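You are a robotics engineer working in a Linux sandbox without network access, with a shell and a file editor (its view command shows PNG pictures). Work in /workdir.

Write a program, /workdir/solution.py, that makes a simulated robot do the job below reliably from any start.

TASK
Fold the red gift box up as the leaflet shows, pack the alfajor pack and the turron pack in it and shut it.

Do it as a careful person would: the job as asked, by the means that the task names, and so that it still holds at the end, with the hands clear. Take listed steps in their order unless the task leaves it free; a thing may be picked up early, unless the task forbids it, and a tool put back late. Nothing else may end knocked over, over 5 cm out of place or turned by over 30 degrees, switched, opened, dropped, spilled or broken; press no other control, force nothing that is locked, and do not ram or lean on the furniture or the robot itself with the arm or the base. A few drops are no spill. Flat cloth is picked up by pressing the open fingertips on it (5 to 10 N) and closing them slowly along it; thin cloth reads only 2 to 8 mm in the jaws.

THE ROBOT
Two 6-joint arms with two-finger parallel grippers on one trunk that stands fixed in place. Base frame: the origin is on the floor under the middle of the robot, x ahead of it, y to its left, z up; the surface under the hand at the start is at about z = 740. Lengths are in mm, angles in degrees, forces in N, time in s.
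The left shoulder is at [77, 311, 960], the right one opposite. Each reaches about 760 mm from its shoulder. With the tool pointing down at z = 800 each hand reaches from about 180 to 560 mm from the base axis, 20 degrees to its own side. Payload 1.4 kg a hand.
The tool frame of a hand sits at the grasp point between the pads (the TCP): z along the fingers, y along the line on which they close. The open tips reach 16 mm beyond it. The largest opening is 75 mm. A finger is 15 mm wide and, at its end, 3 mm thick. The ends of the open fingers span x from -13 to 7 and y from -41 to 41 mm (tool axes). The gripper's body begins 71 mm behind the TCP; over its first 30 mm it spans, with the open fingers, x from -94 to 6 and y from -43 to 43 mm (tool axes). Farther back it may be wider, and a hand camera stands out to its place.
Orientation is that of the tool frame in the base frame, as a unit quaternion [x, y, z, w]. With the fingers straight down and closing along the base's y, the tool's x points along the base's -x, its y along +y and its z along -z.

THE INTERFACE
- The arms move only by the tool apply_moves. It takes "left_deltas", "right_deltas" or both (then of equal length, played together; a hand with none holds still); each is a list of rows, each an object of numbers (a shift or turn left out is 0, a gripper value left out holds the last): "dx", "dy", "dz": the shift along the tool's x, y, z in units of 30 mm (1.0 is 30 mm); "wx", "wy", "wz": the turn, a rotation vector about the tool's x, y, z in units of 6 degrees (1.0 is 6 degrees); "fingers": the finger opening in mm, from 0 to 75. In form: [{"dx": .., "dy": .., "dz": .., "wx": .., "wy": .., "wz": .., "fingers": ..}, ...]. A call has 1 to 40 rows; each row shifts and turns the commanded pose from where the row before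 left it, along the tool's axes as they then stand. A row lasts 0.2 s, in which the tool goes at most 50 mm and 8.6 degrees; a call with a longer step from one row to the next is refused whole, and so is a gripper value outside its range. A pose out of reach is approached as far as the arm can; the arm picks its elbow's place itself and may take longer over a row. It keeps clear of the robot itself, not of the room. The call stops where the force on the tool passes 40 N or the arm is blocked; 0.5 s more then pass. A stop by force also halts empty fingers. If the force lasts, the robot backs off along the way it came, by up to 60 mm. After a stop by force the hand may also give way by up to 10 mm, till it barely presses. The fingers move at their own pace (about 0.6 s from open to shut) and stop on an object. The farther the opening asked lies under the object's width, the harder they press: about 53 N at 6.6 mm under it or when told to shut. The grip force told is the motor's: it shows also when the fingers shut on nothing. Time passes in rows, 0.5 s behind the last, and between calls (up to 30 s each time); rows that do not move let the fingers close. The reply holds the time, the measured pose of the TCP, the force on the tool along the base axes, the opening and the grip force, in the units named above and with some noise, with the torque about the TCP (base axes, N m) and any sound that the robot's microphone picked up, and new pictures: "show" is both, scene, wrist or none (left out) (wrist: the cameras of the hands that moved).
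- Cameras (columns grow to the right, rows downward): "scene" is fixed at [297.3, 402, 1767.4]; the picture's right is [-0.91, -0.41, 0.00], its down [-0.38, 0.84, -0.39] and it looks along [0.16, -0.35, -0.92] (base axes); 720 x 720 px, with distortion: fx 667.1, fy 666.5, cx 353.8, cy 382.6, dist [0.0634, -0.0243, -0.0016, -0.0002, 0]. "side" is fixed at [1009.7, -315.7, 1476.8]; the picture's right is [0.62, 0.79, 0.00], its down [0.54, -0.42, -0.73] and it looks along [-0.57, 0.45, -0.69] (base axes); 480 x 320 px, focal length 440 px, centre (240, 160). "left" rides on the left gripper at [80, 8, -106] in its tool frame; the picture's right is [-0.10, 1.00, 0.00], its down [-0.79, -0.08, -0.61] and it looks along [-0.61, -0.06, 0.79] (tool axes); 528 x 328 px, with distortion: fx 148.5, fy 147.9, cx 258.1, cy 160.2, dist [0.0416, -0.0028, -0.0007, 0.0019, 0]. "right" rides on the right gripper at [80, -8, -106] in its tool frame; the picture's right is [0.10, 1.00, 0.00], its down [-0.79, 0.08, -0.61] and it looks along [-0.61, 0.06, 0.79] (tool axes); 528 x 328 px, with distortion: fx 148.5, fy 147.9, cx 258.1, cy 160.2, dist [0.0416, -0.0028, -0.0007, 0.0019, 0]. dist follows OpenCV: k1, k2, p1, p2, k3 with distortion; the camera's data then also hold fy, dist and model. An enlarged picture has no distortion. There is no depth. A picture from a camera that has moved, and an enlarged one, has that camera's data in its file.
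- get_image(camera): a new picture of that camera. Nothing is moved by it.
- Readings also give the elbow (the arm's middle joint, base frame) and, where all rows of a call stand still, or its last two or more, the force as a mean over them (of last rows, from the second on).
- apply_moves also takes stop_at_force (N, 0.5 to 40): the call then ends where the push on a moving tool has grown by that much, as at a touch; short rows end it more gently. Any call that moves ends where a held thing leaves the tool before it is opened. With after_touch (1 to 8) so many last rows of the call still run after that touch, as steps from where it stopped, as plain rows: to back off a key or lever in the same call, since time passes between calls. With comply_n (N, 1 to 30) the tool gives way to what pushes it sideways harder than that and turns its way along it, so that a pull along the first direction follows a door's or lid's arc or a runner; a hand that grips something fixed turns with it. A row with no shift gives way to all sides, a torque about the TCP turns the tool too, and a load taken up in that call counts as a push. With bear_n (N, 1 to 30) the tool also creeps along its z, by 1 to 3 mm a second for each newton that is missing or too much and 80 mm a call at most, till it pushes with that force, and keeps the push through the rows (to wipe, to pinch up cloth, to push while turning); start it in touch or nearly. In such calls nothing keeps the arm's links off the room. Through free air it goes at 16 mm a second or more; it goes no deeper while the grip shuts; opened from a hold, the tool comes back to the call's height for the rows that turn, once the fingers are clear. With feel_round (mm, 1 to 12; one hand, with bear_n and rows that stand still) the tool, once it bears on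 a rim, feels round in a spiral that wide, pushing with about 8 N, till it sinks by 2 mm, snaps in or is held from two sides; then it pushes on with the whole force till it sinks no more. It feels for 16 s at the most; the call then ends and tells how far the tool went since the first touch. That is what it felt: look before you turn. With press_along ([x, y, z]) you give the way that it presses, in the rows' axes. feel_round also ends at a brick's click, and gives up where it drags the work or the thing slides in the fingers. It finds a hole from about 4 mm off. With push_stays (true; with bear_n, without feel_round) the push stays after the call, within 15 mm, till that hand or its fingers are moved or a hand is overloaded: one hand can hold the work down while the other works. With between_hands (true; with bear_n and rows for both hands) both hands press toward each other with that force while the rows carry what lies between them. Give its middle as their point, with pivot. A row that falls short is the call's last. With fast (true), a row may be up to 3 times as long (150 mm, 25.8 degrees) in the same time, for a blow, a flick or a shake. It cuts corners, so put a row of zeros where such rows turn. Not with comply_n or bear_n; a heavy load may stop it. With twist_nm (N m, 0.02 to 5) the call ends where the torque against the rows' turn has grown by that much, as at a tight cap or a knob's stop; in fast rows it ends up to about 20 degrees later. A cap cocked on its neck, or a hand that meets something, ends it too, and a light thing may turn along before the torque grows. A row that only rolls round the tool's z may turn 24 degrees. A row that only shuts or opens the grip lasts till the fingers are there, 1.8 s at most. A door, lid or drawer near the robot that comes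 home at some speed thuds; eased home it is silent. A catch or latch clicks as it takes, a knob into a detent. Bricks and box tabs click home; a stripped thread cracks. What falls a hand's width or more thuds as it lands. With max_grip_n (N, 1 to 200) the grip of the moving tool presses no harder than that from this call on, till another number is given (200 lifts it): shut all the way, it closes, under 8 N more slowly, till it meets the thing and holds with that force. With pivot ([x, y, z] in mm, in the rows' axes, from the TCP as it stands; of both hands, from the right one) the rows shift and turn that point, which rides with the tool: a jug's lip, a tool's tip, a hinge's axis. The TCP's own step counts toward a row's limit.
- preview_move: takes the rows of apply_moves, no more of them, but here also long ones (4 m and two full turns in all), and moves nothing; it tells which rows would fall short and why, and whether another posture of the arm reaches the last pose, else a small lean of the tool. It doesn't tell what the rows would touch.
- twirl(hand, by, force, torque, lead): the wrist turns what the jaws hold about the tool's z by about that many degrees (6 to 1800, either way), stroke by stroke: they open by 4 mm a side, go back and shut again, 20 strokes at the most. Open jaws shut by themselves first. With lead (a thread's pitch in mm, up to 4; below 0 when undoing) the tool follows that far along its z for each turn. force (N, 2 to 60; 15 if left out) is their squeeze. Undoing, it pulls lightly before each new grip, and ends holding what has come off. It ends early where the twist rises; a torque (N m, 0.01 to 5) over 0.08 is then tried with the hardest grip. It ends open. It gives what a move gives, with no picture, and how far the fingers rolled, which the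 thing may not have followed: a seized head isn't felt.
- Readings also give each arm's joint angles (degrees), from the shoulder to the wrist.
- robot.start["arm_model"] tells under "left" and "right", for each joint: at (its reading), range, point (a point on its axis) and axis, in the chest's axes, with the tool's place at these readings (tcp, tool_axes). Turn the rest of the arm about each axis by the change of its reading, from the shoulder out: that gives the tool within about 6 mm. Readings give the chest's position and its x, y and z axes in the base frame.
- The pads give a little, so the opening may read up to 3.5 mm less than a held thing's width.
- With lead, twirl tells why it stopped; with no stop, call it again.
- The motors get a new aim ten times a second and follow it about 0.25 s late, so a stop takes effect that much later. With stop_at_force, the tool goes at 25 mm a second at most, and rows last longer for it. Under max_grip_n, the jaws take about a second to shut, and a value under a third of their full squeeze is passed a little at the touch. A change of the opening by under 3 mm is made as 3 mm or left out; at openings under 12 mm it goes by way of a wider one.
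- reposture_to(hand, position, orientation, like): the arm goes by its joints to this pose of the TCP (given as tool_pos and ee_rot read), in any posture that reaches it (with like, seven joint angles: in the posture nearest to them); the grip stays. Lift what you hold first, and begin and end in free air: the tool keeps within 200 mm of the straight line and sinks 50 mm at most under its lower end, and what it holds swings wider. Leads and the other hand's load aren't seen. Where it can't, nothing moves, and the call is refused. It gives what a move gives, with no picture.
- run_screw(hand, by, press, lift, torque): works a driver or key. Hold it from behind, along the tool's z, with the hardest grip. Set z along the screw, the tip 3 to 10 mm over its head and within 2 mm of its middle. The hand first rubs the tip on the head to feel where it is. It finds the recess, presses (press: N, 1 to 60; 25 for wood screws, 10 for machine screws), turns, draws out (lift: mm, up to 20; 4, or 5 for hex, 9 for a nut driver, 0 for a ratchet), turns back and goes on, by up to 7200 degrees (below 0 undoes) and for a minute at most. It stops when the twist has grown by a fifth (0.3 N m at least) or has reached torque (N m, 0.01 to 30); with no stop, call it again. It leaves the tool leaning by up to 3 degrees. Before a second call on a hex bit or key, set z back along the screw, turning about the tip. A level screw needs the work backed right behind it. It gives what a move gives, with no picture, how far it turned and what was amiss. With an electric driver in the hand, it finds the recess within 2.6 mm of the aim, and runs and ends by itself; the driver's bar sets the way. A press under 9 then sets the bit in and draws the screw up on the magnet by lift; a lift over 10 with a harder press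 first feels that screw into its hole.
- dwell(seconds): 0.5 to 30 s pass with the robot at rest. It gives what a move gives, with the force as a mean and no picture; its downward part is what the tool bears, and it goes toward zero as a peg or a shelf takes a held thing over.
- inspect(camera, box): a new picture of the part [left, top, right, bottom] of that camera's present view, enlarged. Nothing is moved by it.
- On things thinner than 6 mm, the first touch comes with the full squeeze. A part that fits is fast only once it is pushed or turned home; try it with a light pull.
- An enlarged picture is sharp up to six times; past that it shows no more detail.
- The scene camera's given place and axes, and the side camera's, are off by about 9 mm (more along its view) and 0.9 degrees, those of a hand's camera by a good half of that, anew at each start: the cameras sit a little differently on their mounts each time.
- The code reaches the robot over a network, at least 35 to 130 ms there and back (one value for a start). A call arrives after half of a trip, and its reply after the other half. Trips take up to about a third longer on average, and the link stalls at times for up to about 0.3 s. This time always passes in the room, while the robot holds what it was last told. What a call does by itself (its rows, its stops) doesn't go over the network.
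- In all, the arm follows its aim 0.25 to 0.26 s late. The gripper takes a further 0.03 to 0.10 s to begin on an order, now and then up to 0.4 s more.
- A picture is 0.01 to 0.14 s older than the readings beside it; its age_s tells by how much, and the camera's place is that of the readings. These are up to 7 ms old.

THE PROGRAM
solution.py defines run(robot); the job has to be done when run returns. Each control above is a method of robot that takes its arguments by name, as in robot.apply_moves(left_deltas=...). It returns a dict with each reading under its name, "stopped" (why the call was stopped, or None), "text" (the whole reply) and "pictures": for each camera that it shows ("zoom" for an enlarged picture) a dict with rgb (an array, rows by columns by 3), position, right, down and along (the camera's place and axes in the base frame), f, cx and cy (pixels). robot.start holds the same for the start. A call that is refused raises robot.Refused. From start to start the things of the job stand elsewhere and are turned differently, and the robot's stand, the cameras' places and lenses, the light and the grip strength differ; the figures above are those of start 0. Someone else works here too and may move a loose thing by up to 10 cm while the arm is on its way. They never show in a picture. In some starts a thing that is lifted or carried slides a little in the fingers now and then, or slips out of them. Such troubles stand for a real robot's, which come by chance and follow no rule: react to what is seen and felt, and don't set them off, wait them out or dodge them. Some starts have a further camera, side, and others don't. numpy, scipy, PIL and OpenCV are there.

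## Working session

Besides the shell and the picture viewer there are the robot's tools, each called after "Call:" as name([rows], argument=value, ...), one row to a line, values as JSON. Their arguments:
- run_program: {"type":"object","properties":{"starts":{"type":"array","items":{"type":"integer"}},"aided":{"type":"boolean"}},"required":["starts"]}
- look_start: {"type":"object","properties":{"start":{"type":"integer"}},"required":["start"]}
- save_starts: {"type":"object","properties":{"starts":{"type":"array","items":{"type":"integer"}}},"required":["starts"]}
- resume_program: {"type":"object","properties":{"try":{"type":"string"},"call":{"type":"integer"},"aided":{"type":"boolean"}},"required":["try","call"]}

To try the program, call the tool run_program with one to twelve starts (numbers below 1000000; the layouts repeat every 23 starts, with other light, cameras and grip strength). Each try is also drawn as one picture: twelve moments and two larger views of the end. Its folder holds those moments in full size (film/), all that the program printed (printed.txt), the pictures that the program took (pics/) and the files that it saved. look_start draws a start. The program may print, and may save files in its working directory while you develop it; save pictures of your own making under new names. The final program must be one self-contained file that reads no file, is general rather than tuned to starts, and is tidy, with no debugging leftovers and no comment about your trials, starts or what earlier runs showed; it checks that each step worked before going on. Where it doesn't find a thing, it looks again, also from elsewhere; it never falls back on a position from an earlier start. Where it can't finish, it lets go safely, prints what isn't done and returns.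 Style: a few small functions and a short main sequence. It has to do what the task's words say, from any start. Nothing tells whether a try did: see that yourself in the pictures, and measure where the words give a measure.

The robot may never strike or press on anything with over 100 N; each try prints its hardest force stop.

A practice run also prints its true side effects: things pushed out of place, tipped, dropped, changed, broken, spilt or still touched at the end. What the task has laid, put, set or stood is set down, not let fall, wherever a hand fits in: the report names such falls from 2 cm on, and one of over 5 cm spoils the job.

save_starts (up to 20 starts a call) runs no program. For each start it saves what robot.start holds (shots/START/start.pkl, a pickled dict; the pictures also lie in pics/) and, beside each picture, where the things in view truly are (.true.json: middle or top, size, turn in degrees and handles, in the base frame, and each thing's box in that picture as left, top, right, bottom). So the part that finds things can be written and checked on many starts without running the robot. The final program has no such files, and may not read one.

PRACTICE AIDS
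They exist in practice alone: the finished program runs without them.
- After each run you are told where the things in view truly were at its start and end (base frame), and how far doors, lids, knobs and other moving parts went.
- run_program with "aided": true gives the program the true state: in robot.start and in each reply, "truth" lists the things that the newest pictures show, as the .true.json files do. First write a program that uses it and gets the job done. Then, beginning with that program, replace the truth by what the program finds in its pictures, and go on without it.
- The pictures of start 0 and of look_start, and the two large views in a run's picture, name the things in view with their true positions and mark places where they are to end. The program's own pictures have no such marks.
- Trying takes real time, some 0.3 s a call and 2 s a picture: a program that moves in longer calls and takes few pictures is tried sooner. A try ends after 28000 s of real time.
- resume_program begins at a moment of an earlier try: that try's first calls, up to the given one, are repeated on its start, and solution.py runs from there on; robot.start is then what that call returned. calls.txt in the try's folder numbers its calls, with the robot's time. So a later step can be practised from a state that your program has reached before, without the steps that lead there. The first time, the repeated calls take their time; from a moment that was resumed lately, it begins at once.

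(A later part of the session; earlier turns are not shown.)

```bash
cd /workdir; cat src/b_vis.py
```

```text
# ---------------------------------------------------------------- seeing

class View:
    """A picture with its camera's lens and stated pose."""

    def __init__(self, picture):
        self.rgb = cv2.GaussianBlur(np.asarray(picture["rgb"], np.float32), (0, 0), 0.6)
        r, g, b = np.moveaxis(self.rgb, 2, 0)
        self.red = (r - g) / (r + g + 20)
        self.warm = (r - b) / (r + b + 20)
        self.card = np.where(self.red > 0.28, 1.0, np.where(self.red > 0.03, -1.0, 0.0))  # 0 where the grey robot may hide it
        self.focal = np.array([picture["f"], picture.get("fy", picture["f"])])
        self.centre = np.array([picture["cx"], picture["cy"]])
        self.dist = picture.get("dist", np.zeros(5))
        self.pose = pose(picture["position"])
        self.pose[:3, :3] = Rotation.from_matrix(np.c_[picture["right"], picture["down"], picture["along"]]).as_matrix()

    def project(self, points):
        d = (np.asarray(points, float) - self.pose[:3, 3]) @ self.pose[:3, :3]
        x, y = np.moveaxis(d[..., :2] / np.maximum(d[..., 2:], 1), -1, 0)
        k1, k2, p1, p2, k3 = self.dist
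        r2 = np.minimum(x * x + y * y, 6)
        k = 1 + k1 * r2 + k2 * r2 ** 2 + k3 * r2 ** 3
        bent = [x * k + 2 * p1 * x * y + p2 * (r2 + 2 * x * x), y * k + p1 * (r2 + 2 * y * y) + 2 * p2 * x * y]
        return self.centre + self.focal * np.stack(bent, -1)

    def overlook(self, chain, radius):
        """Within the radius of a chain of links, what is not red may hide card."""
        mask = np.zeros(self.red.shape, np.uint8)
        for point in np.linspace(chain[:-1], chain[1:], 8).reshape(-1, 3):
            cv2.circle(mask, np.int32(self.project(point).clip(-2000, 2000)), int(self.focal[0] * radius / np.linalg.norm(point - self.pose[:3, 3])), 1, -1)
        self.card[(mask > 0) & (self.card < 0)] = 0

    def cover(self, frames):
        """The pixels that the card would cover."""
        mask = np.zeros(self.red.shape, np.float32)
        for name, outline in OUTLINES.items():
            ring = np.linspace(outline, np.roll(outline, -1, 0), 6, axis=1).reshape(-1, 3)
            pixels = np.clip(self.project(face(self, frames[name], ring)), -2000, 2000)
            cv2.fillPoly(mask, [np.int32(pixels * 16)], 1, shift=4)
        return mask


def sample(image, pixels):
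    return map_coordinates(image, [pixels[..., 1], pixels[..., 0]], order=1, cval=np.nan)


def face(view, frame, points):
    """Points of a panel, on the face that the camera sees."""
    normal = frame[:3, 2]
    return place(frame, points) + normal * CARD / 2 * np.sign((view.pose[:3, 3] - place(frame, points[0])) @ normal)


def rim_points(outline, spacing=5):
    """Points along a panel's edges, each with the way along the edge and the way out of the panel."""
    rows = []
    for a, b in zip(outline, np.roll(outline, -1, 0)):
        along, out = unit(b - a), np.cross(unit(b - a), Z)
        out *= np.sign(out @ (a - outline.mean(0)))
        rows += [(a + along * s, along, out) for s in np.arange(3, np.linalg.norm(b - a) - 2.9, spacing)]
    return np.array(rows)


RIMS = {name: rim_points(outline) for name, outline in OUTLINES.items()}


def rim_pixels(view, frames, shift=None):
    """The picture's places of all rim points; shift moves them a millimetre along (1) or out of (2) their edge."""
    return view.project(np.concatenate(
        [face(view, frames[name], rim[:, 0] + (rim[:, shift] if shift else 0)) for name, rim in RIMS.items()]))


def find_edges(view, frames, reach):
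    """For the rim points on the card's silhouette: where red ends, looking across the edge by reach pixels."""
    at = rim_pixels(view, frames)
    across = (rim_pixels(view, frames, 1) - at)[:, ::-1] * (1, -1)
    across /= np.linalg.norm(across, axis=1, keepdims=True) + 1e-9
    across *= np.sign(((rim_pixels(view, frames, 2) - at) * across).sum(1, keepdims=True))
    cover = view.cover(frames)
    free = (sample(cover, at + 2.5 * across) < 0.2) & (sample(cover, at + 5 * across) < 0.2)
    offsets = np.arange(-reach - 2, reach + 2.1, 0.5)
    line = at[:, None] + offsets[:, None] * across[:, None]
    red, warm = sample(view.red, line), sample(view.warm, line)
    drop = np.nan_to_num(red[:, :-8] - red[:, 8:]) * (red[:, :-8] > 0.25) * (red[:, 8:] < 0.25) * (warm[:, 8:] > 0.06)
    window = drop.argmax(1)[:, None] + np.arange(8)
    slope = np.take_along_axis(np.nan_to_num(red[:, :-1] - red[:, 1:]), window, 1).clip(1e-4) ** 2
    found = ((offsets[window] + 0.25) * slope).sum(1) / slope.sum(1)
    return at + found[:, None] * across, across, free & (drop.max(1) > 0.15)


def fit_edges(views, model, x, spread, reaches=(14, 7, 3, 2)):
    """Adjust x, held near its start by spread, till the card's outline fits the views.

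    model(x) gives the panels' frames and may set the views' poses. Returns x and the edge points that fit in each view.
    """
    def misses(x):
        frames = model(x)
        return [((rim_pixels(view, frames) - at) * across).sum(1)[ok] for view, (at, across, ok) in zip(views, edges)]

    start = np.array(x, float)
    for reach in reaches:
        frames = model(x)
        edges = [find_edges(view, frames, reach) for view in views]
        soft = reach / 5

        def cost(x):
            miss = np.concatenate(misses(x))
            return np.r_[np.sign(miss) * soft * np.sqrt(np.log1p((miss / soft) ** 2)), (x - start) / spread]

        x = least_squares(cost, x, x_scale=spread, max_nfev=12).x
    return x, [int((abs(miss) < 1).sum()) for miss in misses(x)]


GRID = 4.0
PLAN = np.stack(np.meshgrid(np.arange(0, 1000, GRID), np.arange(-600, 700, GRID), indexing="ij"), -1)


def from_above(view, image, height=0):
    """The image laid out over PLAN, at a height above the table."""
    return sample(image, view.project(np.dstack([PLAN, np.full(PLAN.shape[:2], TABLE + height)])))


def best_match(evidence, outlines_at, yaws):
    """The pose on the table at which some outlines hold the most evidence; outlines_at(yaw) gives them about the origin."""
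    best = (-np.inf, None)
    for yaw in yaws:
        shape = np.zeros((201, 201), np.float32)
        for outline in outlines_at(yaw):
            cv2.fillPoly(shape, [np.int32(outline[:, 1::-1] / GRID + 100.5)], 1)
        score = fftconvolve(evidence, shape[::-1, ::-1], "same")
        if score.max() > best[0]:
            best = (score.max(), on_table(*PLAN[np.unravel_index(score.argmax(), score.shape)], yaw))
    return best[1]


def match_box(view, near, angles, yaws):
    """Roughly where the box stands, from the red that a view shows; near is a first guess, for the perspective."""
    def outlines_at(yaw):
        frames, eye = fold(on_table(*near[:2, 3], yaw), angles), view.pose[:3, 3]
        rays = [place(frames[name], outline) - eye for name, outline in OUTLINES.items()]
        return [eye + ray * (TABLE - eye[2]) / ray[:, 2:] - near[:3, 3] for ray in rays]

    return best_match(np.nan_to_num(from_above(view, view.card)), outlines_at, yaws)


def match_angles(views, box, angles, free):
    """Roughly how far the free creases are bent, from the red that the views show."""
    def merit(name, angle):
        frames = fold(box, {**angles, name: angle})
        return sum((view.cover(frames) * view.card).sum() for view in views) - 2 * abs(angle - angles.get(name, 0))

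    for name in free:
        angles = {**angles, name: max(range(0, 121, 4), key=lambda angle: merit(name, angle))}
    return angles


def find_blank(view):
    """The flat blank's pose as this view has it; the view's own pose is put right by the blank's outline."""
    box = match_box(view, on_table(0, 0, 0), {}, range(0, 360, 4))
    frames, stated = fold(box, {}), view.pose

    def model(x):
        view.pose = stated @ pose(x[:3], x[3:])
        return frames

    _, (points,) = fit_edges([view], model, np.zeros(6), np.array([30, 30, 30, 6, 6, 6]))
    if points < 80:
        raise Failed("the flat box is not to be seen")
    return box


def free_room(view, box):
    """The bare table round the flat blank: its near edge (x), its far end (x), and where the packs and their board begin (y)."""
    card = cv2.dilate(np.uint8(from_above(view, view.cover(fold(box, {}))) > 0), np.ones((5, 5)))
    shades = [np.log(from_above(view, view.rgb[..., colour]) + 15) for colour in (0, 2)]
    edges = np.uint8((sum(np.hypot(*np.gradient(shade)) for shade in shades) > 0.13) & (card == 0))
    lines = cv2.morphologyEx(cv2.dilate(edges, np.ones((2, 1))), cv2.MORPH_OPEN, np.ones((1, 16)))
    xs, ys = PLAN[:, 0, 0], PLAN[0, :, 1]
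    x, y, _ = place(box, (0, 50, 0))
    near = max(xs[(xs < 350) & (cv2.dilate(lines, np.ones((5, 1)))[:, abs(ys) < 380].sum(1) > 75)], default=x - 150)
    far = min(xs[(xs > near + 400) & (edges[:, abs(ys - 170) < 220].sum(1) > 8)], default=near + 450)
    packs = [top for score, top in (find_label(view, name, MID_TABLE, 380) for name in LABELS) if score > SEEN]
    margins = np.array([*product((-1, 1), (-1, 1), [0])]) * (70, 50 if len(packs) == 2 else 140, 0)
    right = max((place(top, margins)[:, 1].max() for top in packs), default=y - 250)
    return near, far, right


def draw_label(ground, ink, name, cuts, foot, bars=(), rings=()):
    """A pack's top, a pixel to the millimetre: its name (letters between the cuts along x, from foot up to y = 19), bars and rings."""
    def pixel(x, y):
        return int(4 * x + 210), int(4 * y + 96)

    label = np.full((192, 420, 3), ground, np.float32)
    for letter, begin, end in zip(name, cuts, cuts[1:]):
        glyph = cv2.putText(np.zeros((90, 90), np.uint8), letter, (6, 78), cv2.FONT_HERSHEY_TRIPLEX, 3, 1, 5)
        x, y, width, height = cv2.boundingRect(glyph)
        (left, low), (right, high) = pixel(begin + 0.3, foot), pixel(end - 0.3, 19)
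        label[low:high, left:right][cv2.resize(glyph[y + height:y:-1, x:x + width], (right - left, high - low)) > 0] = ink
    for a, b, colour in bars:
        cv2.rectangle(label, pixel(*a), pixel(*b), colour, -1)
    for ring in rings:
        cv2.circle(label, pixel(*ring), 37, (205, 198, 197), -1)
        cv2.circle(label, pixel(*ring), 37, (165, 110, 60), 7)
    return cv2.resize(label, (105, 48), interpolation=cv2.INTER_AREA)


MID_TABLE = pose((450, -100, TABLE + 28))
SEEN = 0.62  # the least match of a label that is really there
LABELS = {
    "alfajor": draw_label((200, 187, 165), (105, 70, 40), "ALFAJORES", (-46, -34, -24, -15, -4.5, 3, 15, 27.5, 37.5, 46), 7.5,
                          [((27, -16), (38, -9), (160, 138, 115)), ((42, -18), (47, -11), (160, 138, 115))], [(x, -9.5) for x in (-36.3, -14, 8.5)]),
    "turron": draw_label((85, 35, 105), (205, 180, 165), "TURRON", np.linspace(-47.5, 46.5, 7), 5,
                         [((26, -17.4), (47.5, -11.4), (140, 105, 135)), ((-47, -19.9), (19.7, -0.4), (195, 155, 105))]),
}


def detail(image, grid):
    """The print in an image with this many millimetres to the pixel, rid of shadows and glare."""
    image = np.log(image.clip(0) + 30)
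    return cv2.GaussianBlur(image, (0, 0), 1.2 / grid) - cv2.GaussianBlur(image, (0, 0), 7 / grid)


def match_label(view, name, near, reach, yaws, grid=1):
    """How well a pack's label matches at best, and its pose there: in the plane of near, within reach of it, turned by one of the yaws."""
    margin = slice(4 // grid, -4 // grid)
    label = detail(cv2.resize(cv2.GaussianBlur(LABELS[name], (0, 0), 1), None, fx=1 / grid, fy=1 / grid), grid)[margin, margin]
    steps = np.arange(-reach - 60, reach + 60.1, grid)
    pixels = np.float32(view.project(place(near, np.stack(np.meshgrid(steps, steps, [0]), -1)[:, :, 0])))
    flat = cv2.remap(view.rgb, pixels, None, cv2.INTER_LINEAR)
    flat = detail(flat + np.float32(np.random.default_rng(0).normal(0, 2, flat.shape)), grid)  # the noise keeps blank places from matching
    middle, best = (len(steps) - 1) / 2, (-1, near)
    for yaw in yaws:
        turned = cv2.warpAffine(flat, cv2.getRotationMatrix2D((middle, middle), yaw, 1), flat.shape[:2], borderMode=cv2.BORDER_REFLECT)
        _, score, _, corner = cv2.minMaxLoc(cv2.matchTemplate(turned, label, cv2.TM_CCOEFF_NORMED))
        if score > best[0]:
            shift = grid * (corner + (np.array(label.shape[1::-1]) - 1) / 2 - middle)
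            best = (score, near @ pose(turn=yaw * Z) @ pose((*shift, 0)))
    return best


def find_label(view, name, near, reach):
    """The match and the pose of a pack's top, at any turn, lying on the board or on the table."""
    _, rough = match_label(view, name, near, reach, range(0, 360, 6), 2)
    return max((match_label(view, name, raised(rough, TABLE + top - rough[2, 3]), 20, range(-5, 6)) for top in (28, 20)), key=lambda fit: fit[0] + fit[1][2, 3] / 250)
```

```bash
cd /workdir; cat src/d_job.py
```

```text
# ---------------------------------------------------------------- keeping track of the box

class Job:
    """The robot, and what is known of the box and of the room round it."""

    def __init__(self, robot):
        self.rig = Rig(robot)
        self.box = None
        self.angles = {}
        self.loose = []  # the creases whose angles are measured at each look
        self.near = self.far = self.right = None


def fit_box(views, box, angles, free, spread, reaches):
    """The box's pose and the angles of its free creases that fit the views, and how many edge points agree."""
    def state(x):
        return box @ pose((x[0], x[1], 0), x[2] * Z), {**angles, **dict(zip(free, x[3:]))}

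    start = [0, 0, 0] + [angles.get(name, 0) for name in free]
    x, points = fit_edges(views, lambda x: fold(*state(x)), start, np.array([spread, spread, spread / 3] + [15] * len(free)), reaches)
    return *state(x), sum(points)


def locate(job, arms=(), free=()):
    """Look where the box is and how far some creases are bent; returns how far it lay from where it was thought to be."""
    before, view, turn = job.box, job.rig.scene_view(), 88 if job.angles else 180
    dev.keep(job, "scene", view, free)  #D
    guesses = (before, match_box(view, before, job.angles, yaw_of(before) + np.arange(-turn, turn + 1, 4)))
    fits = [fit_box([view], box, match_angles([view], box, job.angles, free), free, 10, (10, 5, 2)) for box in guesses]
    box, angles, points = fits[fits[1][2] > fits[0][2] + 25]
    dev.log("  scene fit", box[:2, 3], round(yaw_of(box), 1), [f[2] for f in fits], {k: round(angles[k]) for k in free})  #D
    if arms:
        views = [job.rig.hand_view(arm) for arm in arms]
        for arm, seen in zip(arms, views): dev.keep(job, arm.name, seen, free)  #D
        box, angles, more = fit_box(views, box, angles, free, 2, (5, 3, 2))
        points += more
        dev.log("  hand fit", box[:2, 3], round(yaw_of(box), 1), more, {k: round(angles[k]) for k in free})  #D
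    if points < 30 and np.average(view.card, weights=view.cover(fold(box, angles)) + 1e-9) < 0.1:
        raise Failed("the box is not to be seen")
    job.box, job.angles = box, angles
    return np.linalg.norm(place(before, OUTLINES["floor"]) - place(box, OUTLINES["floor"]), axis=1).max()


def within_reach(arm, paths, enough=12):
    """The first of these paths for which the joints have enough room, else the one with the most."""
    return first_good(paths, arm.room, enough)


def lifted(arm, goal, by):
    """The goal raised, with the hand leaning out from the shoulder where it would not reach otherwise."""
    T = raised(goal.pose, by)
    axis = unit(np.cross(T[:3, 3] - arm.shoulder, Z))
    return within_reach(arm, (Goal(about(T[:3, 3], lean * axis) @ T, goal.fingers) for lean in (0, by / 8, by / 4)), 4)


def route(job, arm, goal):
    """A way up, across and down to the goal that keeps the hand as clear of the box and of the table as its reach allows."""
    frames = fold(on_table(0, 0, 0) if job.box is None else job.box, job.angles)
    card = cKDTree(np.concatenate([place(frames[name], np.linspace(rim[::2, 0], OUTLINES[name].mean(0), 5).reshape(-1, 3)) for name, rim in RIMS.items()]))

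    def merit(way):
        if arm.room(way) < 0:
            return arm.room(way) - 1e9
        stops = [arm.joints(arm.command), *map(arm.aim, way)]
        joints = [q for a, b in zip(stops, stops[1:]) for q in np.linspace(a, b, 2 + int(abs(b - a).max() / 3))[1:]]
        hand = np.concatenate([place(arm.placed(q), HAND) for q in joints])
        gaps = np.minimum(card.query(hand, distance_upper_bound=30)[0], hand[:, 2] - TABLE - 25)
        return -((30 - gaps).clip(0) ** 2).sum()

    goal = goal._replace(pose=arm.placed(arm.reach(goal).clip(*LIMITS + [[1], [-1]])))
    ups = [lifted(arm, Goal(arm.true()), by) for by in (0, 50, 110, 190)]
    downs = [lifted(arm, goal, by) for by in (60, 25, 0, 120, 200)]
    return first_good(([up, down, goal] for down in downs for up in ups), merit, -1)


def go(job, goals):
    job.rig.move({arm: route(job, arm, goal) for arm, goal in goals.items()}, FAST)


def park(job, *arms):
    go(job, {arm: arm.parked(job.rig.scene_pose[:3, 3]) for arm in arms})


def survey(job):
    """Find the blank and the bare table round it."""
    rig = job.rig
    rig.scene_pose = rig.picture("scene").pose
    park(job, *rig.arms)
    view = rig.scene_view()
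    job.box = find_blank(view)
    rig.scene_pose = view.pose
    job.near, job.far, job.right = free_room(view, job.box)
    dev.log("box", job.box[:2, 3], round(yaw_of(job.box)), "room", job.near, job.far, job.right)  #D


def viewpoint(arm, target, forward, sideways, spin):
    """A pose from which the hand's camera sees the target; the leans and the spin count from the way out of the shoulder."""
    out = unit((target - arm.shoulder) * (1, 1, 0))
    T = pose(turn=arm.side * sideways * out + forward * np.cross(out, Z)) @ pose(turn=arm.side * spin * Z) @ tool((0, 0, 0), -Z, out)
    sight = T[:3, :3] @ (-0.6, 0, 0.8)
    T[:3, 3] = target + 120 * Z - 130 * sight * (1, 1, 0)
    return within_reach(arm, [Goal(pose(-back * out) @ T, 75) for back in range(0, 400, 20)], 6)


def calibrate(job, arm):
    """Work out an arm's errors from its camera's views of the flat blank."""
    rig, shots = job.rig, []
    for lean in ((0, 0, 0), (0, -38, -10), (20, -30, -70), (30, 0, -40), (25, 15, 30), (0, 25, 85), (-5, -15, 50)):
        goal = viewpoint(arm, np.maximum(place(job.box, (0, 50, 0)), (430, 0, 0)), *lean)
        rig.move({arm: [goal, goal]}, FAST)
        view = rig.picture(arm.name)
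        shots.append((view, arm.read, view.pose))
    park(job, arm)
    if locate(job) > 2:
        return False
    frames = fold(job.box, {})

    def model(errors):
        arm.errors = errors
        for view, read, stated in shots:
            view.pose = camera_pose(arm, read, stated)
        return frames

    arm.errors, points = fit_edges([shot[0] for shot in shots], model, np.zeros(18), ERROR_SIZES, (28, 20, 12, 6, 3, 2))
    dev.log("calibrated", arm.name, arm.errors, points)  #D
    return min(points) > 50


def learn_arms(job):
    for arm in job.rig.arms:
        if not any(calibrate(job, arm) for _ in range(3)):
            raise Failed(f"the {arm.name} hand's camera does not agree with the arm")


# ---------------------------------------------------------------- sliding the flat blank

HUB = np.array([0, 52, 0])  # the blank lies within 252 mm of this point
SPOTS = [(0, 267, 0), (0, -88, 0)] + [(s * x, y, 0) for x, y in ((192, 0), (126, 0), (116, -90), (116, 90), (104, 190)) for s in (-1, 1)]  # best first


def pressing(arm, point, force, sideways=0):
    """The shut fingertips on the card at this point. The hand leans back as the reach asks, and to its own side, which makes it yield."""
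    reach, out = np.linalg.norm((point - arm.shoulder)[:2]), unit((point - arm.shoulder) * (1, 1, 0))
    back, aside = np.interp(reach, (400, 640), (0, 45)), arm.side * np.interp(reach, (480, 640), (sideways, sideways / 2))
    along = cos(aside) * (sin(back) * out - cos(back) * Z) + sin(aside) * np.cross(out, Z)
    return Goal(resting(tool(point, along, out), 0, CARD), 0, force)


def bear_down(job, paths):
    """Move with the fingertips pressed on the card; where they come to rest tells how far off each arm's height is. Returns whether all press."""
    job.rig.move(paths)
    firm = {arm: arm.force[2] > -0.5 * path[-1].force[2] for arm, path in paths.items()}
    for arm, path in paths.items():
        high = (place(arm.true(force=arm.force), 16 * Z) - place(path[-1].pose, 16 * Z))[2]
        arm.drop += high if firm[arm] else min(high, -1.5)
    return all(firm.values())


def press(job, goals):
    """Set the fingertips down and press, in stages."""
    for _ in range(4):
        drops = np.array([arm.drop for arm in goals])
        job.rig.move({arm: [Goal(raised(goal.pose, height), goal.fingers) for height in (6, 0)] for arm, goal in goals.items()}, 10)
        firm = [bear_down(job, {arm: [goal._replace(force=share * goal.force)] for arm, goal in goals.items()}) for share in (0.4, 0.8, 1)]
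        dev.log("  drop", [round(float(arm.drop), 1) for arm in goals], firm)  #D
        if firm[-1] and abs(drops - [arm.drop for arm in goals]).max() < 4:
            return
    raise Failed("the fingertips do not come to press on the card")


def slide_course(job, target):
    """Poses for the blank: to where it has room to turn, round, and on to the target."""
    start, turn = job.box, wrap(yaw_of(target) - yaw_of(job.box))
    hub = place(target, HUB)
    if abs(turn) > 25:
        hub[:2] = min(hub[0], job.far - 258), max(hub[1], job.right + 258)
    stops = [np.r_[place(start, HUB)[:2], 0], np.r_[hub[:2], 0], np.r_[hub[:2], turn], np.r_[place(target, HUB)[:2], turn]]
    course = [x for a, b in zip(stops, stops[1:]) for x in np.linspace(a, b, 1 + round(abs((b - a) / (20, 20, 6)).max()))[1:]]
    return [start] + [on_table(x, y, yaw_of(start) + yaw) @ pose(-HUB) for x, y, yaw in course]


def best_stroke(job, course):
    """The two spots by which the hands can take the blank farthest along its course, as their tracks."""
    tracks = [np.array([place(box, spot) for box in course]) for spot in SPOTS]

    def can_press(arm, track):
        reach = np.linalg.norm((track - arm.shoulder)[:, :2], axis=1)
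        return (reach > 200) & (reach < 640) & (track[:, 0] > max(job.near + 20, 230))

    def length(pair):
        left, right = (tracks[spot] for spot in pair)
        good = can_press(job.rig.left, left) & can_press(job.rig.right, right) & (left[:, 1] - right[:, 1] > 110)
        return int(np.cumprod(good).sum()) * (np.linalg.norm(left[0] - right[0]) > 280)

    pair = max(sorted(product(range(len(SPOTS)), repeat=2), key=sum), key=length)
    return [tracks[spot][:length(pair)] for spot in pair]


def slide_blank(job, target):
    """Slide the flat blank to the target under the fingertips of both hands; as these creep on the card, in short strokes."""
    rig = job.rig
    for _ in range(24):
        locate(job)
        if is_near(job.box, target, 26):
            return
        course = slide_course(job, target)[:6]
        tracks = dict(zip(rig.arms, best_stroke(job, course)))
        count = len(tracks[rig.left])
        dev.log("stroke", count, "of", len(course), [place(inv(job.box), t[:1]) for t in tracks.values()])  #D
        if count < 2:
            break
        downs = {arm: pressing(arm, track[0], -9 * Z, 38) for arm, track in tracks.items()}
        go(job, {arm: Goal(raised(goal.pose, 25), 0) for arm, goal in downs.items()})
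        if locate(job) < 12:
            press(job, downs)
            bear_down(job, {arm: [pressing(arm, b, 4.5 * unit(b - a) - 9 * Z, 38) for a, b in zip(track, track[1:])] for arm, track in tracks.items()})
            job.box = course[count - 1]
        rig.move({arm: [Goal(raised(arm.true(), height)) for height in (10, 70)] for arm in rig.arms})
    raise Failed("the flat box could not be slid into reach")


def lay_out(job):
    """Lay the blank with its lid to the left, where each hand gets at one of the long walls."""
    slide_blank(job, on_table(min(max(400, job.near + 125), job.far - 245), max(90, job.right + 165), 10))
```

```bash
cd /workdir; cat src/e_fold.py
```

```text
# ---------------------------------------------------------------- bending creases

class Touch(NamedTuple):
    """A fingertip's place in the plane across a crease: out along the flat panel and up from its underside.

    The fingers point in, slope degrees below the flat panel; aside is how far that fingertip lies outside the tool's axis,
    and shift moves it along the crease.
    """
    out: float
    up: float
    slope: float
    force: tuple = (0, 0)
    fingers: float = 0
    aside: float = 0
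    shift: float = 0


def across(job, arm, panel, offset, legs, least=0):
    """Goals for lists of touches, offset along a panel's crease. The hand leans along the crease as little as its reach allows."""
    parent, crease, way, _ = PANELS[panel]
    frame = fold(job.box, job.angles)[parent]
    origin = place(frame, (*crease, 0) + offset * abs(np.cross(Z, way)))
    out, up = frame[:3, :3] @ way, frame[:3, 2]
    side = np.cross(up, out)
    side *= np.sign(side @ (origin - arm.shoulder))
    choices = sorted(product(range(0, 49, 12), range(least, 49, 12)), key=sum)

    def goal(touch, leans):
        lean = np.interp(touch.slope, (20, 50), leans)
        along = -cos(lean) * (cos(touch.slope) * out + sin(touch.slope) * up) + sin(lean) * side
        tip = origin + touch.shift * side + touch.out * out + (touch.up + 6 * sin(lean) * sin(touch.slope)) * up
        finger = np.sign(np.cross(side, -up) @ out) * touch.aside
        return Goal(tool(tip, along, side, finger), touch.fingers, touch.force[0] * out + touch.force[1] * up, finger)

    return within_reach(arm, ([[goal(touch, leans) for touch in leg] for leg in legs] for leans in choices))


def pushing(angle, radius, slope, force=2):
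    """The shut fingertips behind a panel that is bent by this angle."""
    return Touch(radius * cos(angle) + 4 * sin(angle), radius * sin(angle) - 4 * cos(angle) + CARD / 2, slope,
                 (-force * sin(angle), force * cos(angle)))


def hover(job, plan, height=50, eyes=()):
    """Bring the hands over the first goals that plan() gives, and follow the box if it is no longer there."""
    for _ in range(3):
        go(job, {arm: lifted(arm, goal, height) for arm, goal in plan().items()})
        if locate(job, eyes, job.loose) < 15:
            return
    raise Failed("the box does not stay in its place")


def let_go(job, arm, height=90):
    T = arm.true()
    job.rig.move({arm: [Goal(raised(T, 8)), Goal(raised(T, height))]})


def pinch_up(job, panel, offset, length, angle=55):
    """Bend a flat panel open with one hand: a fingertip bears down on the crease, the other grips the edge, and the hand tilts."""
    rig, arm, width = job.rig, job.rig.left, length + 10

    def tilted(by, fingers=length - 16, force=22):
        return Touch(-2.5, CARD, 87.5 + by, (0, -force - by / 8), fingers, -max(fingers, length - 3) / 2 - 1.2 - 2 * cos(by))

    def plan():
        return across(job, arm, panel, offset, [
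            [tilted(tilt, width)],
            [tilted(tilt + by) for by in (0, 0, 0, 0.7, 1.4, 2.2, 3, 5, 7)],
            [*map(tilted, np.linspace(11, angle, 10))]])

    for tilt in (1, 0.3, 1.7, 1, 0.3, 1.7):
        hover(job, lambda: {arm: plan()[0][0]}, 30, [arm])
        (down,), *bend = plan()
        press(job, {arm: down})
        for leg in bend:
            if arm.opening > length - 11:
                rig.move({arm: leg}, SLOW, holding=False, max_grip_n=11)
        held, T = arm.opening > length - 11, arm.true(force=arm.force)
        dev.snap(rig, "left")  #D
        rig.move({arm: [Goal(T, width), Goal(raised(T, 20)), Goal(raised(T, 70))]}, max_grip_n=200)
        if held:
            job.angles[panel] = 26
            return
    raise Failed(f"the {panel} slipped off the fingertip")


def crease(job, arm, path, back, seconds=6):
    """Push a panel along the path, give its crease time to set, and ease off along the way back."""
    job.rig.move({arm: path}, 15, holding=arm.opening > 1)
    dev.zoom(job.rig, job.box[:3, 3], 260)  #D
    job.rig.wait(seconds)
    job.rig.move({arm: back})


def loosen_front(job):
    lay_out(job)
    park(job, job.rig.right)
    pinch_up(job, "front", -25, 65)


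def loosen_flap(job):
    pinch_up(job, "flap", 0, 57.4)


def raise_back_wall(job):
    """The right hand holds the floor down. The left swings the lid up taut by its flap, then pushes the wall itself over."""
    left, right = job.rig.arms

    def holding():
        return across(job, right, "front", 0, [[Touch(-34, CARD + 2, 46, (0, -16))]])[0][0]

    def by_flap(angle, pull=0, fingers=0, depth=33):
        slope = max(38, angle - 14)
        return Touch(180 * cos(angle) + depth * cos(slope), 180 * sin(angle) + depth * sin(slope) + CARD / 2, slope,
                     (pull * cos(angle), pull * sin(angle)), fingers)

    def plan():
        return across(job, left, "back", 0, [
            [by_flap(0, 0, 44, 70), by_flap(0, 0, 44), by_flap(0)],
            [by_flap(angle, 4.5) for angle in range(5, 106, 10)],
            [by_flap(90, 2), by_flap(75, 1), by_flap(62), by_flap(62, 0, 40), by_flap(60, 0, 40, 80)]])

    hover(job, lambda: {right: holding(), left: plan()[0][0]})
    press(job, {right: holding()})
    grip, swing, back = plan()
    job.rig.move({left: grip})
    if left.opening < 1:
        raise Failed("the flap is not between the fingers")
    crease(job, left, swing, back, 3)
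    arc = [pushing(angle, 55, slope, 3) for angle, slope in ((50, 14), (65, 20), (80, 32), (95, 44), (110, 48), (125, 52), (140, 55))]
    under, push, back = across(job, left, "back", 0, [
        [Touch(215, 165, 35), Touch(150, 85, 15), Touch(60, 40, 14)], arc, arc[-2:2:-1] + [Touch(20, 58, 40), Touch(150, 110, 50)]])
    job.rig.move({left: under})
    crease(job, left, push, back)
    job.angles.update(back=80, flap=0)
    job.loose = ["back"]
    locate(job, free=["back", "lid", "flap"])
    let_go(job, right)
    if job.angles["back"] < 60:
        raise Failed("the back wall does not stand")


def raise_front_wall(job):
    left, right = job.rig.arms

    def holding():
        return Goal(resting(job.box @ tool((-25, 21, 0), (sin(18), 0, -cos(18)), X), 0, CARD), 0, -14 * Z)

    arc = [pushing(angle, 52, 48, 1 + angle / 50) for angle in range(20, 141, 15)]
    above, push, back = across(job, right, "front", -25, [
        [Touch(80, 60, 48)], [Touch(80, 35, 48), Touch(77, 5, 48), Touch(54, 5, 48)] + arc, arc[-3:2:-2] + [Touch(60, 70, 48)]])
    job.rig.move({left: [Goal(job.box @ tool(tip, X - Z, X)) for tip in ((30, 230, 260), (30, 0, 260))]}, FAST)
    job.rig.move({left: [Goal(raised(holding().pose, 30))], right: above}, FAST)
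    press(job, {left: holding()})
    crease(job, right, push, back)
    job.angles["front"] = 79
    locate(job, free=["front"])
    if job.angles["front"] < 55:
        raise Failed("the front wall does not stand")
    job.angles["front"] = 79
    let_go(job, left, 200)
    park(job, right)


# ---------------------------------------------------------------- ears and side walls

def outward(arm):
    """The side of the box, along its x, that is this arm's once the lid stands away from the robot."""
    return -arm.side


def by_front_wall(job, course, seconds=0):
    """Grip the front wall with the left hand and take the box along the two lists of poses that course() gives, resting between them."""
    arm = job.rig.left

    def legs(lean):
        grip = fold(np.eye(4), job.angles)["front"] @ tool((-24, -90, CARD / 2), (sin(lean), cos(lean), 0), X)
        there, back = course()
        end = (there + back)[-1]
        return [[Goal(job.box @ grip @ pose(-55 * Z), 54), Goal(job.box @ grip, 54), Goal(job.box @ grip, 0)],
                [Goal(box @ grip, 0) for box in there],
                [Goal(box @ grip, 0) for box in back]
                + [Goal(end @ grip, 30), Goal(end @ grip @ pose(-52 * Z), 30), Goal(end @ pose(-40 * Y) @ grip @ pose(-68 * Z), 30)]]

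    def plan():
        return within_reach(arm, map(legs, (0, 15, 30, 45, -15)))

    hover(job, lambda: {arm: plan()[0][0]}, 0, [arm])
    (grip, there, back), end = plan(), sum(course(), [])[-1]
    job.rig.move({arm: grip})
    if arm.opening < 1:
        raise Failed("the front wall is not between the fingers")
    crease(job, arm, there, back, seconds)
    job.box = end


def sliding(start, target):
    turn = wrap(yaw_of(target) - yaw_of(start))
    return [on_table(*(start + k * (target - start))[:2, 3], yaw_of(start) + k * turn) for k in np.linspace(0, 1, 8)]


def rolling(box, side):
    """Poses that tip the box onto a flat side wall, which bends that wall's crease, and poses that set it back."""
    poses = [box @ about((side * 93.2, 0, 0), side * angle * Y) for angle in range(0, 61, 10)]
    return poses, poses[::-1]


def station(job, y, room):
    """A place for the box with its lid away from the robot and this much room to the right; moved to the left, it turns to the robot."""
    further = np.clip(job.right + room - y, 0, 125)
    return on_table(min(435, job.far - 215), y + further, further / 14 - 85)


def bring_to(job, target, slack=20):
    """Slide the standing box to the target, unless it is there."""
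    def course():
        aside = on_table(job.box[0, 3], target[1, 3], yaw_of(job.box))
        return sliding(job.box, aside)[1::3] + sliding(aside, target)[1::2], []

    locate(job, [], job.loose)
    if not is_near(job.box, target, slack):
        park(job, *job.rig.arms)
        by_front_wall(job, course, 0.5)
        park(job, job.rig.left)


def sweep(job, arm, wall):
    """Goals for a fingertip to push an ear round by its far end and low down, so that its wall stays put, and goals to leave it."""
    s, ear = outward(arm), f"{arm.name} {wall} ear"

    def legs(slopes, skews, level, tilt):
        def behind(angle, out=0, gap=3, force=1):
            frame = fold(job.box, {**job.angles, ear: angle})[ear]
            tip = place(frame, (s * (np.interp(angle, (10, 50), (138, 134)) + out), np.interp(angle, (70, 135), (level, np.sign(level) * 82)), -gap))
            slope, skew = np.interp(angle, (20, 90), slopes), np.interp(angle, (20, 110), skews)
            along = (-s * cos(slope) * cos(skew), cos(slope) * sin(skew), -sin(slope))
            return Goal(job.box @ tool(place(inv(job.box), tip), along, Z - np.interp(angle, (20, 90), (tilt, 0)) * Y), 0, force * frame[:3, 2])

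        return ([behind(0, 20, 20, 0), behind(0, 0, 20, 0), behind(0), *map(behind, np.linspace(12, 135, 10))],
                [behind(105), behind(75, 0, 12, 0), behind(60, 5, 50, 0)])

    if wall == "back":
        return within_reach(arm, (legs((38, 38), (skew, skew), 95, 0) for skew in (32, 42)), 6)
    return within_reach(arm, (legs((45, slope), (first, last), -81, 0.35) for last, slope, first in product((10, 20), (45, 56, 66), (10, 20, 30))))


def fold_ears(job, arm, helper):
    """Sweep both ears of the arm's side in, while the helper pins the other side wall to the table."""
    ears = [f"{arm.name} {wall} ear" for wall in ("front", "back")]

    def holding():
        return pressing(helper, place(job.box, (outward(helper) * 185, -10, 0)), -14 * Z)

    bring_to(job, station(job, 130, 245), 30)
    hover(job, lambda: {arm: sweep(job, arm, "front")[0][0], helper: holding()}, 30, [arm])
    press(job, {helper: holding()})
    for wall, ear in zip(("front", "back"), ears):
        crease(job, arm, *sweep(job, arm, wall), 4)
        job.angles[ear] = 77
    job.angles["front"] = 75
    let_go(job, helper, 60)
    job.rig.move({arm: [Goal(raised(sweep(job, arm, "front")[0][0].pose, 30))]})
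    locate(job, [arm], ["back"] + ears)
    let_go(job, arm, 40)
    if min(job.angles[ear] for ear in ears) < 40:
        raise Failed("an ear is not folded in")
    job.angles.update(dict.fromkeys(ears, 77))


def fold_left_ears(job):
    fold_ears(job, job.rig.left, job.rig.right)


def fold_right_ears(job):
    fold_ears(job, job.rig.right, job.rig.left)
    park(job, job.rig.right)


def side_legs(job, arm):
    """Goals to get under a side wall, to push it up and begin to roll it, and to roll its inner wall down inside."""
    def fork(top, roll, reach, force=0):
        """One fingertip behind the outer wall, the other on the inner wall; that and the narrow top are rolled over by these angles."""
        inward = 6.8 * sin(top) + reach * sin(roll) - 1.5 * cos(roll) + 3
        up = 66.6 + 6.8 * cos(top) + reach * cos(roll) + 1.5 * sin(roll)
        low = min(52, up - 0.5)
        span = np.hypot(inward, up - low)
        return Touch(3, low, np.degrees(np.arctan2(inward, up - low)), (0, -force), span, span / 2, np.interp(roll, (30, 90), (0, 32)))

    return across(job, arm, arm.name + " outer", -8, [
        [Touch(148, 40, 35), Touch(135, 33, 35), Touch(102, 34, 33)],
        [Touch(80, 41, 28), Touch(62, 45, 25), pushing(48, 64, 22), pushing(62, 60, 18), pushing(74, 56, 14), pushing(86, 52, 10, 1),
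         Touch(3, 52, 10, (0, 0), 36, 18), *(fork(roll / 2, roll, 57 - roll / 4, 4 * sin(roll) ** 2) for roll in range(15, 91, 15))],
        [fork(70, 90, 22, 4), fork(90, 100, 13, 4), fork(105, 118, 13, 5), fork(105, 138, 20, 4), fork(100, 152, 34, 3), fork(95, 156, 54, 3),
         fork(90, 180, 50)]], 48)


def lock_side(job, arm, roll_in):
    """Roll the inner wall in and squeeze it flat; then, with a light grip, press on its top with the palm till the tabs click."""
    rig, clicks = job.rig, job.rig.clicks

    def astride(height, fingers=0, force=0):
        return Goal(job.box @ tool((outward(arm) * 89.8, 24, height), (0, sin(48), -cos(48)), Y), fingers, -force * Z)

    rig.move({arm: roll_in[:-1]}, SLOW, holding=False, max_grip_n=25)
    dev.snap(rig, "left")  #D
    for _ in range(2):
        if rig.clicks == clicks:
            rig.move({arm: [astride(20)] * 4}, SLOW, holding=False, max_grip_n=200)
            dev.snap(rig, "left")  #D
            rig.move({arm: [astride(20)] * 3}, SLOW, holding=False, max_grip_n=3)
        for force in range(0, 37, 3):
            if rig.clicks > clicks or arm.force[2] > 34:
                break
            rig.move({arm: [astride(15, 0, force)]}, SLOW, holding=False)
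    rig.move({arm: [astride(20), astride(20, 30), astride(20, 30), astride(100, 30)]}, holding=False, max_grip_n=200)
    dev.snap(rig, "left")  #D
    if rig.clicks == clicks:
        raise Failed("the tabs did not click home")
    job.angles.update({f"{arm.name} {part}": 90 for part in ("outer", "top", "inner", "front ear", "back ear")}, back=89, front=89)


def draw_upright(job, *walls):
    """The left hand lays a finger's long edge on the top corner of each wall's left ear and draws it in; it keeps hold of the last.

    Returns the goals by which the hand can leave.
    """
    arm = job.rig.left

    def legs(skew):
        def on_ear(wall, angle, lift=0, force=0):
            side = PANELS[wall][2][1]
            corner = -94, side * (43 + 60.7 * cos(angle) - 30.3 * sin(angle)), CARD / 2 + 60.7 * sin(angle) + 30.3 * cos(angle) + lift
            return Goal(job.box @ tool(corner, (cos(41), skew, -sin(41)), -Z) @ pose((40, 0, 39)), 20, -force * Z)

        def draw(wall, start):
            return [on_ear(wall, start, 14), on_ear(wall, start), *(on_ear(wall, angle, 0, 10) for angle in np.linspace(start, 96, 8))]

        above = [Goal(job.box @ tool((-115, -20, 170), (cos(45), skew, -sin(45)), bulge), 20) for bulge in (Z, -Z)]
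        return [above + [on_ear("front", 80, 25)], *(draw(wall, min(job.angles[wall], 75)) for wall in walls)]

    above, *draws = within_reach(arm, map(legs, (0.1, 0.2, 0, 0.3, -0.1)), 6)
    job.rig.move({arm: above}, FAST)
    for wall, draw in zip(walls, draws):
        job.rig.move({arm: [Goal(raised(arm.true(), 12)), *draw]}, 12, holding=False)
        dev.snap(job.rig, "left")  #D
        if arm.force[2] < 4:
            raise Failed(f"the finger missed the {wall} wall's ear")
        job.angles[wall] = 80
    return above[1::-1]


def loosen_side(job, arm, target):
    """Take the box to the target and tip it onto the arm's side wall, till that stands off the table."""
    def course():
        over, back = rolling(target, outward(arm))
        return sliding(job.box, target)[1::2] + over, back

    wall = arm.name + " outer"
    for _ in range(3):
        by_front_wall(job, course, 3)
        job.angles[wall] = 29
        locate(job, [], job.loose + [wall])
        if job.angles[wall] > 22:
            return
    raise Failed(f"the {arm.name} side wall does not stand off the table")


def close_right_side(job):
    """The inner wall only clears the ears while the long walls stand upright, which the left hand sees to."""
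    rig = job.rig
    left, right = rig.arms

    def holding(back=0):
        return Goal(resting(job.box @ tool((-20, 0, 0), (sin(36), 0, -cos(36)), X), 0, CARD) @ pose(-back * Z), 0, -14 * Z * (not back))

    bring_to(job, station(job, 130, 245), 30)
    away = draw_upright(job, "back")
    let_go(job, left, 25)
    rig.move({left: away}, FAST)
    loosen_side(job, right, station(job, 130, 245))
    hover(job, lambda: {right: side_legs(job, right)[0][0], left: holding(80)}, 10, [right])
    under, over, roll_in = side_legs(job, right)
    rig.move({right: under})
    press(job, {left: holding()})
    rig.move({right: over}, 12, holding=False)
    dev.zoom(job.rig, job.box[:3, 3], 200)  #D
    rig.move({left: [Goal(raised(holding(back).pose, 6)) for back in (1, 90)]})
    away = draw_upright(job, "front", "back")
    lock_side(job, right, roll_in)
    job.loose = []
    let_go(job, left, 25)
    rig.move({left: away}, FAST)
    park(job, right)


def close_left_side(job):
    """The right hand holds the box by the side that is done."""
    rig = job.rig
    left, right = rig.arms

    def on_wall(height, fingers, force=0):
        return Goal(job.box @ tool((89.8, -12, height), (0, sin(33), -cos(33)), Y), fingers, -force * Z)

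    job.angles.update({"left front ear": 85, "left back ear": 85})
    loosen_side(job, left, station(job, 65, 115))
    hover(job, lambda: {left: side_legs(job, left)[0][0], right: on_wall(80, 40)}, 10, rig.arms)
    under, over, roll_in = side_legs(job, left)
    rig.move({left: under, right: [on_wall(80, 40), on_wall(44, 40), on_wall(44, 0), on_wall(44, 0, 8)]})
    rig.move({left: over}, 12, holding=False)
    lock_side(job, left, roll_in)
    rig.move({right: [on_wall(44, 36), on_wall(130, 36)]})
    park(job, *rig.arms)
    job.loose = ["lid"]
```

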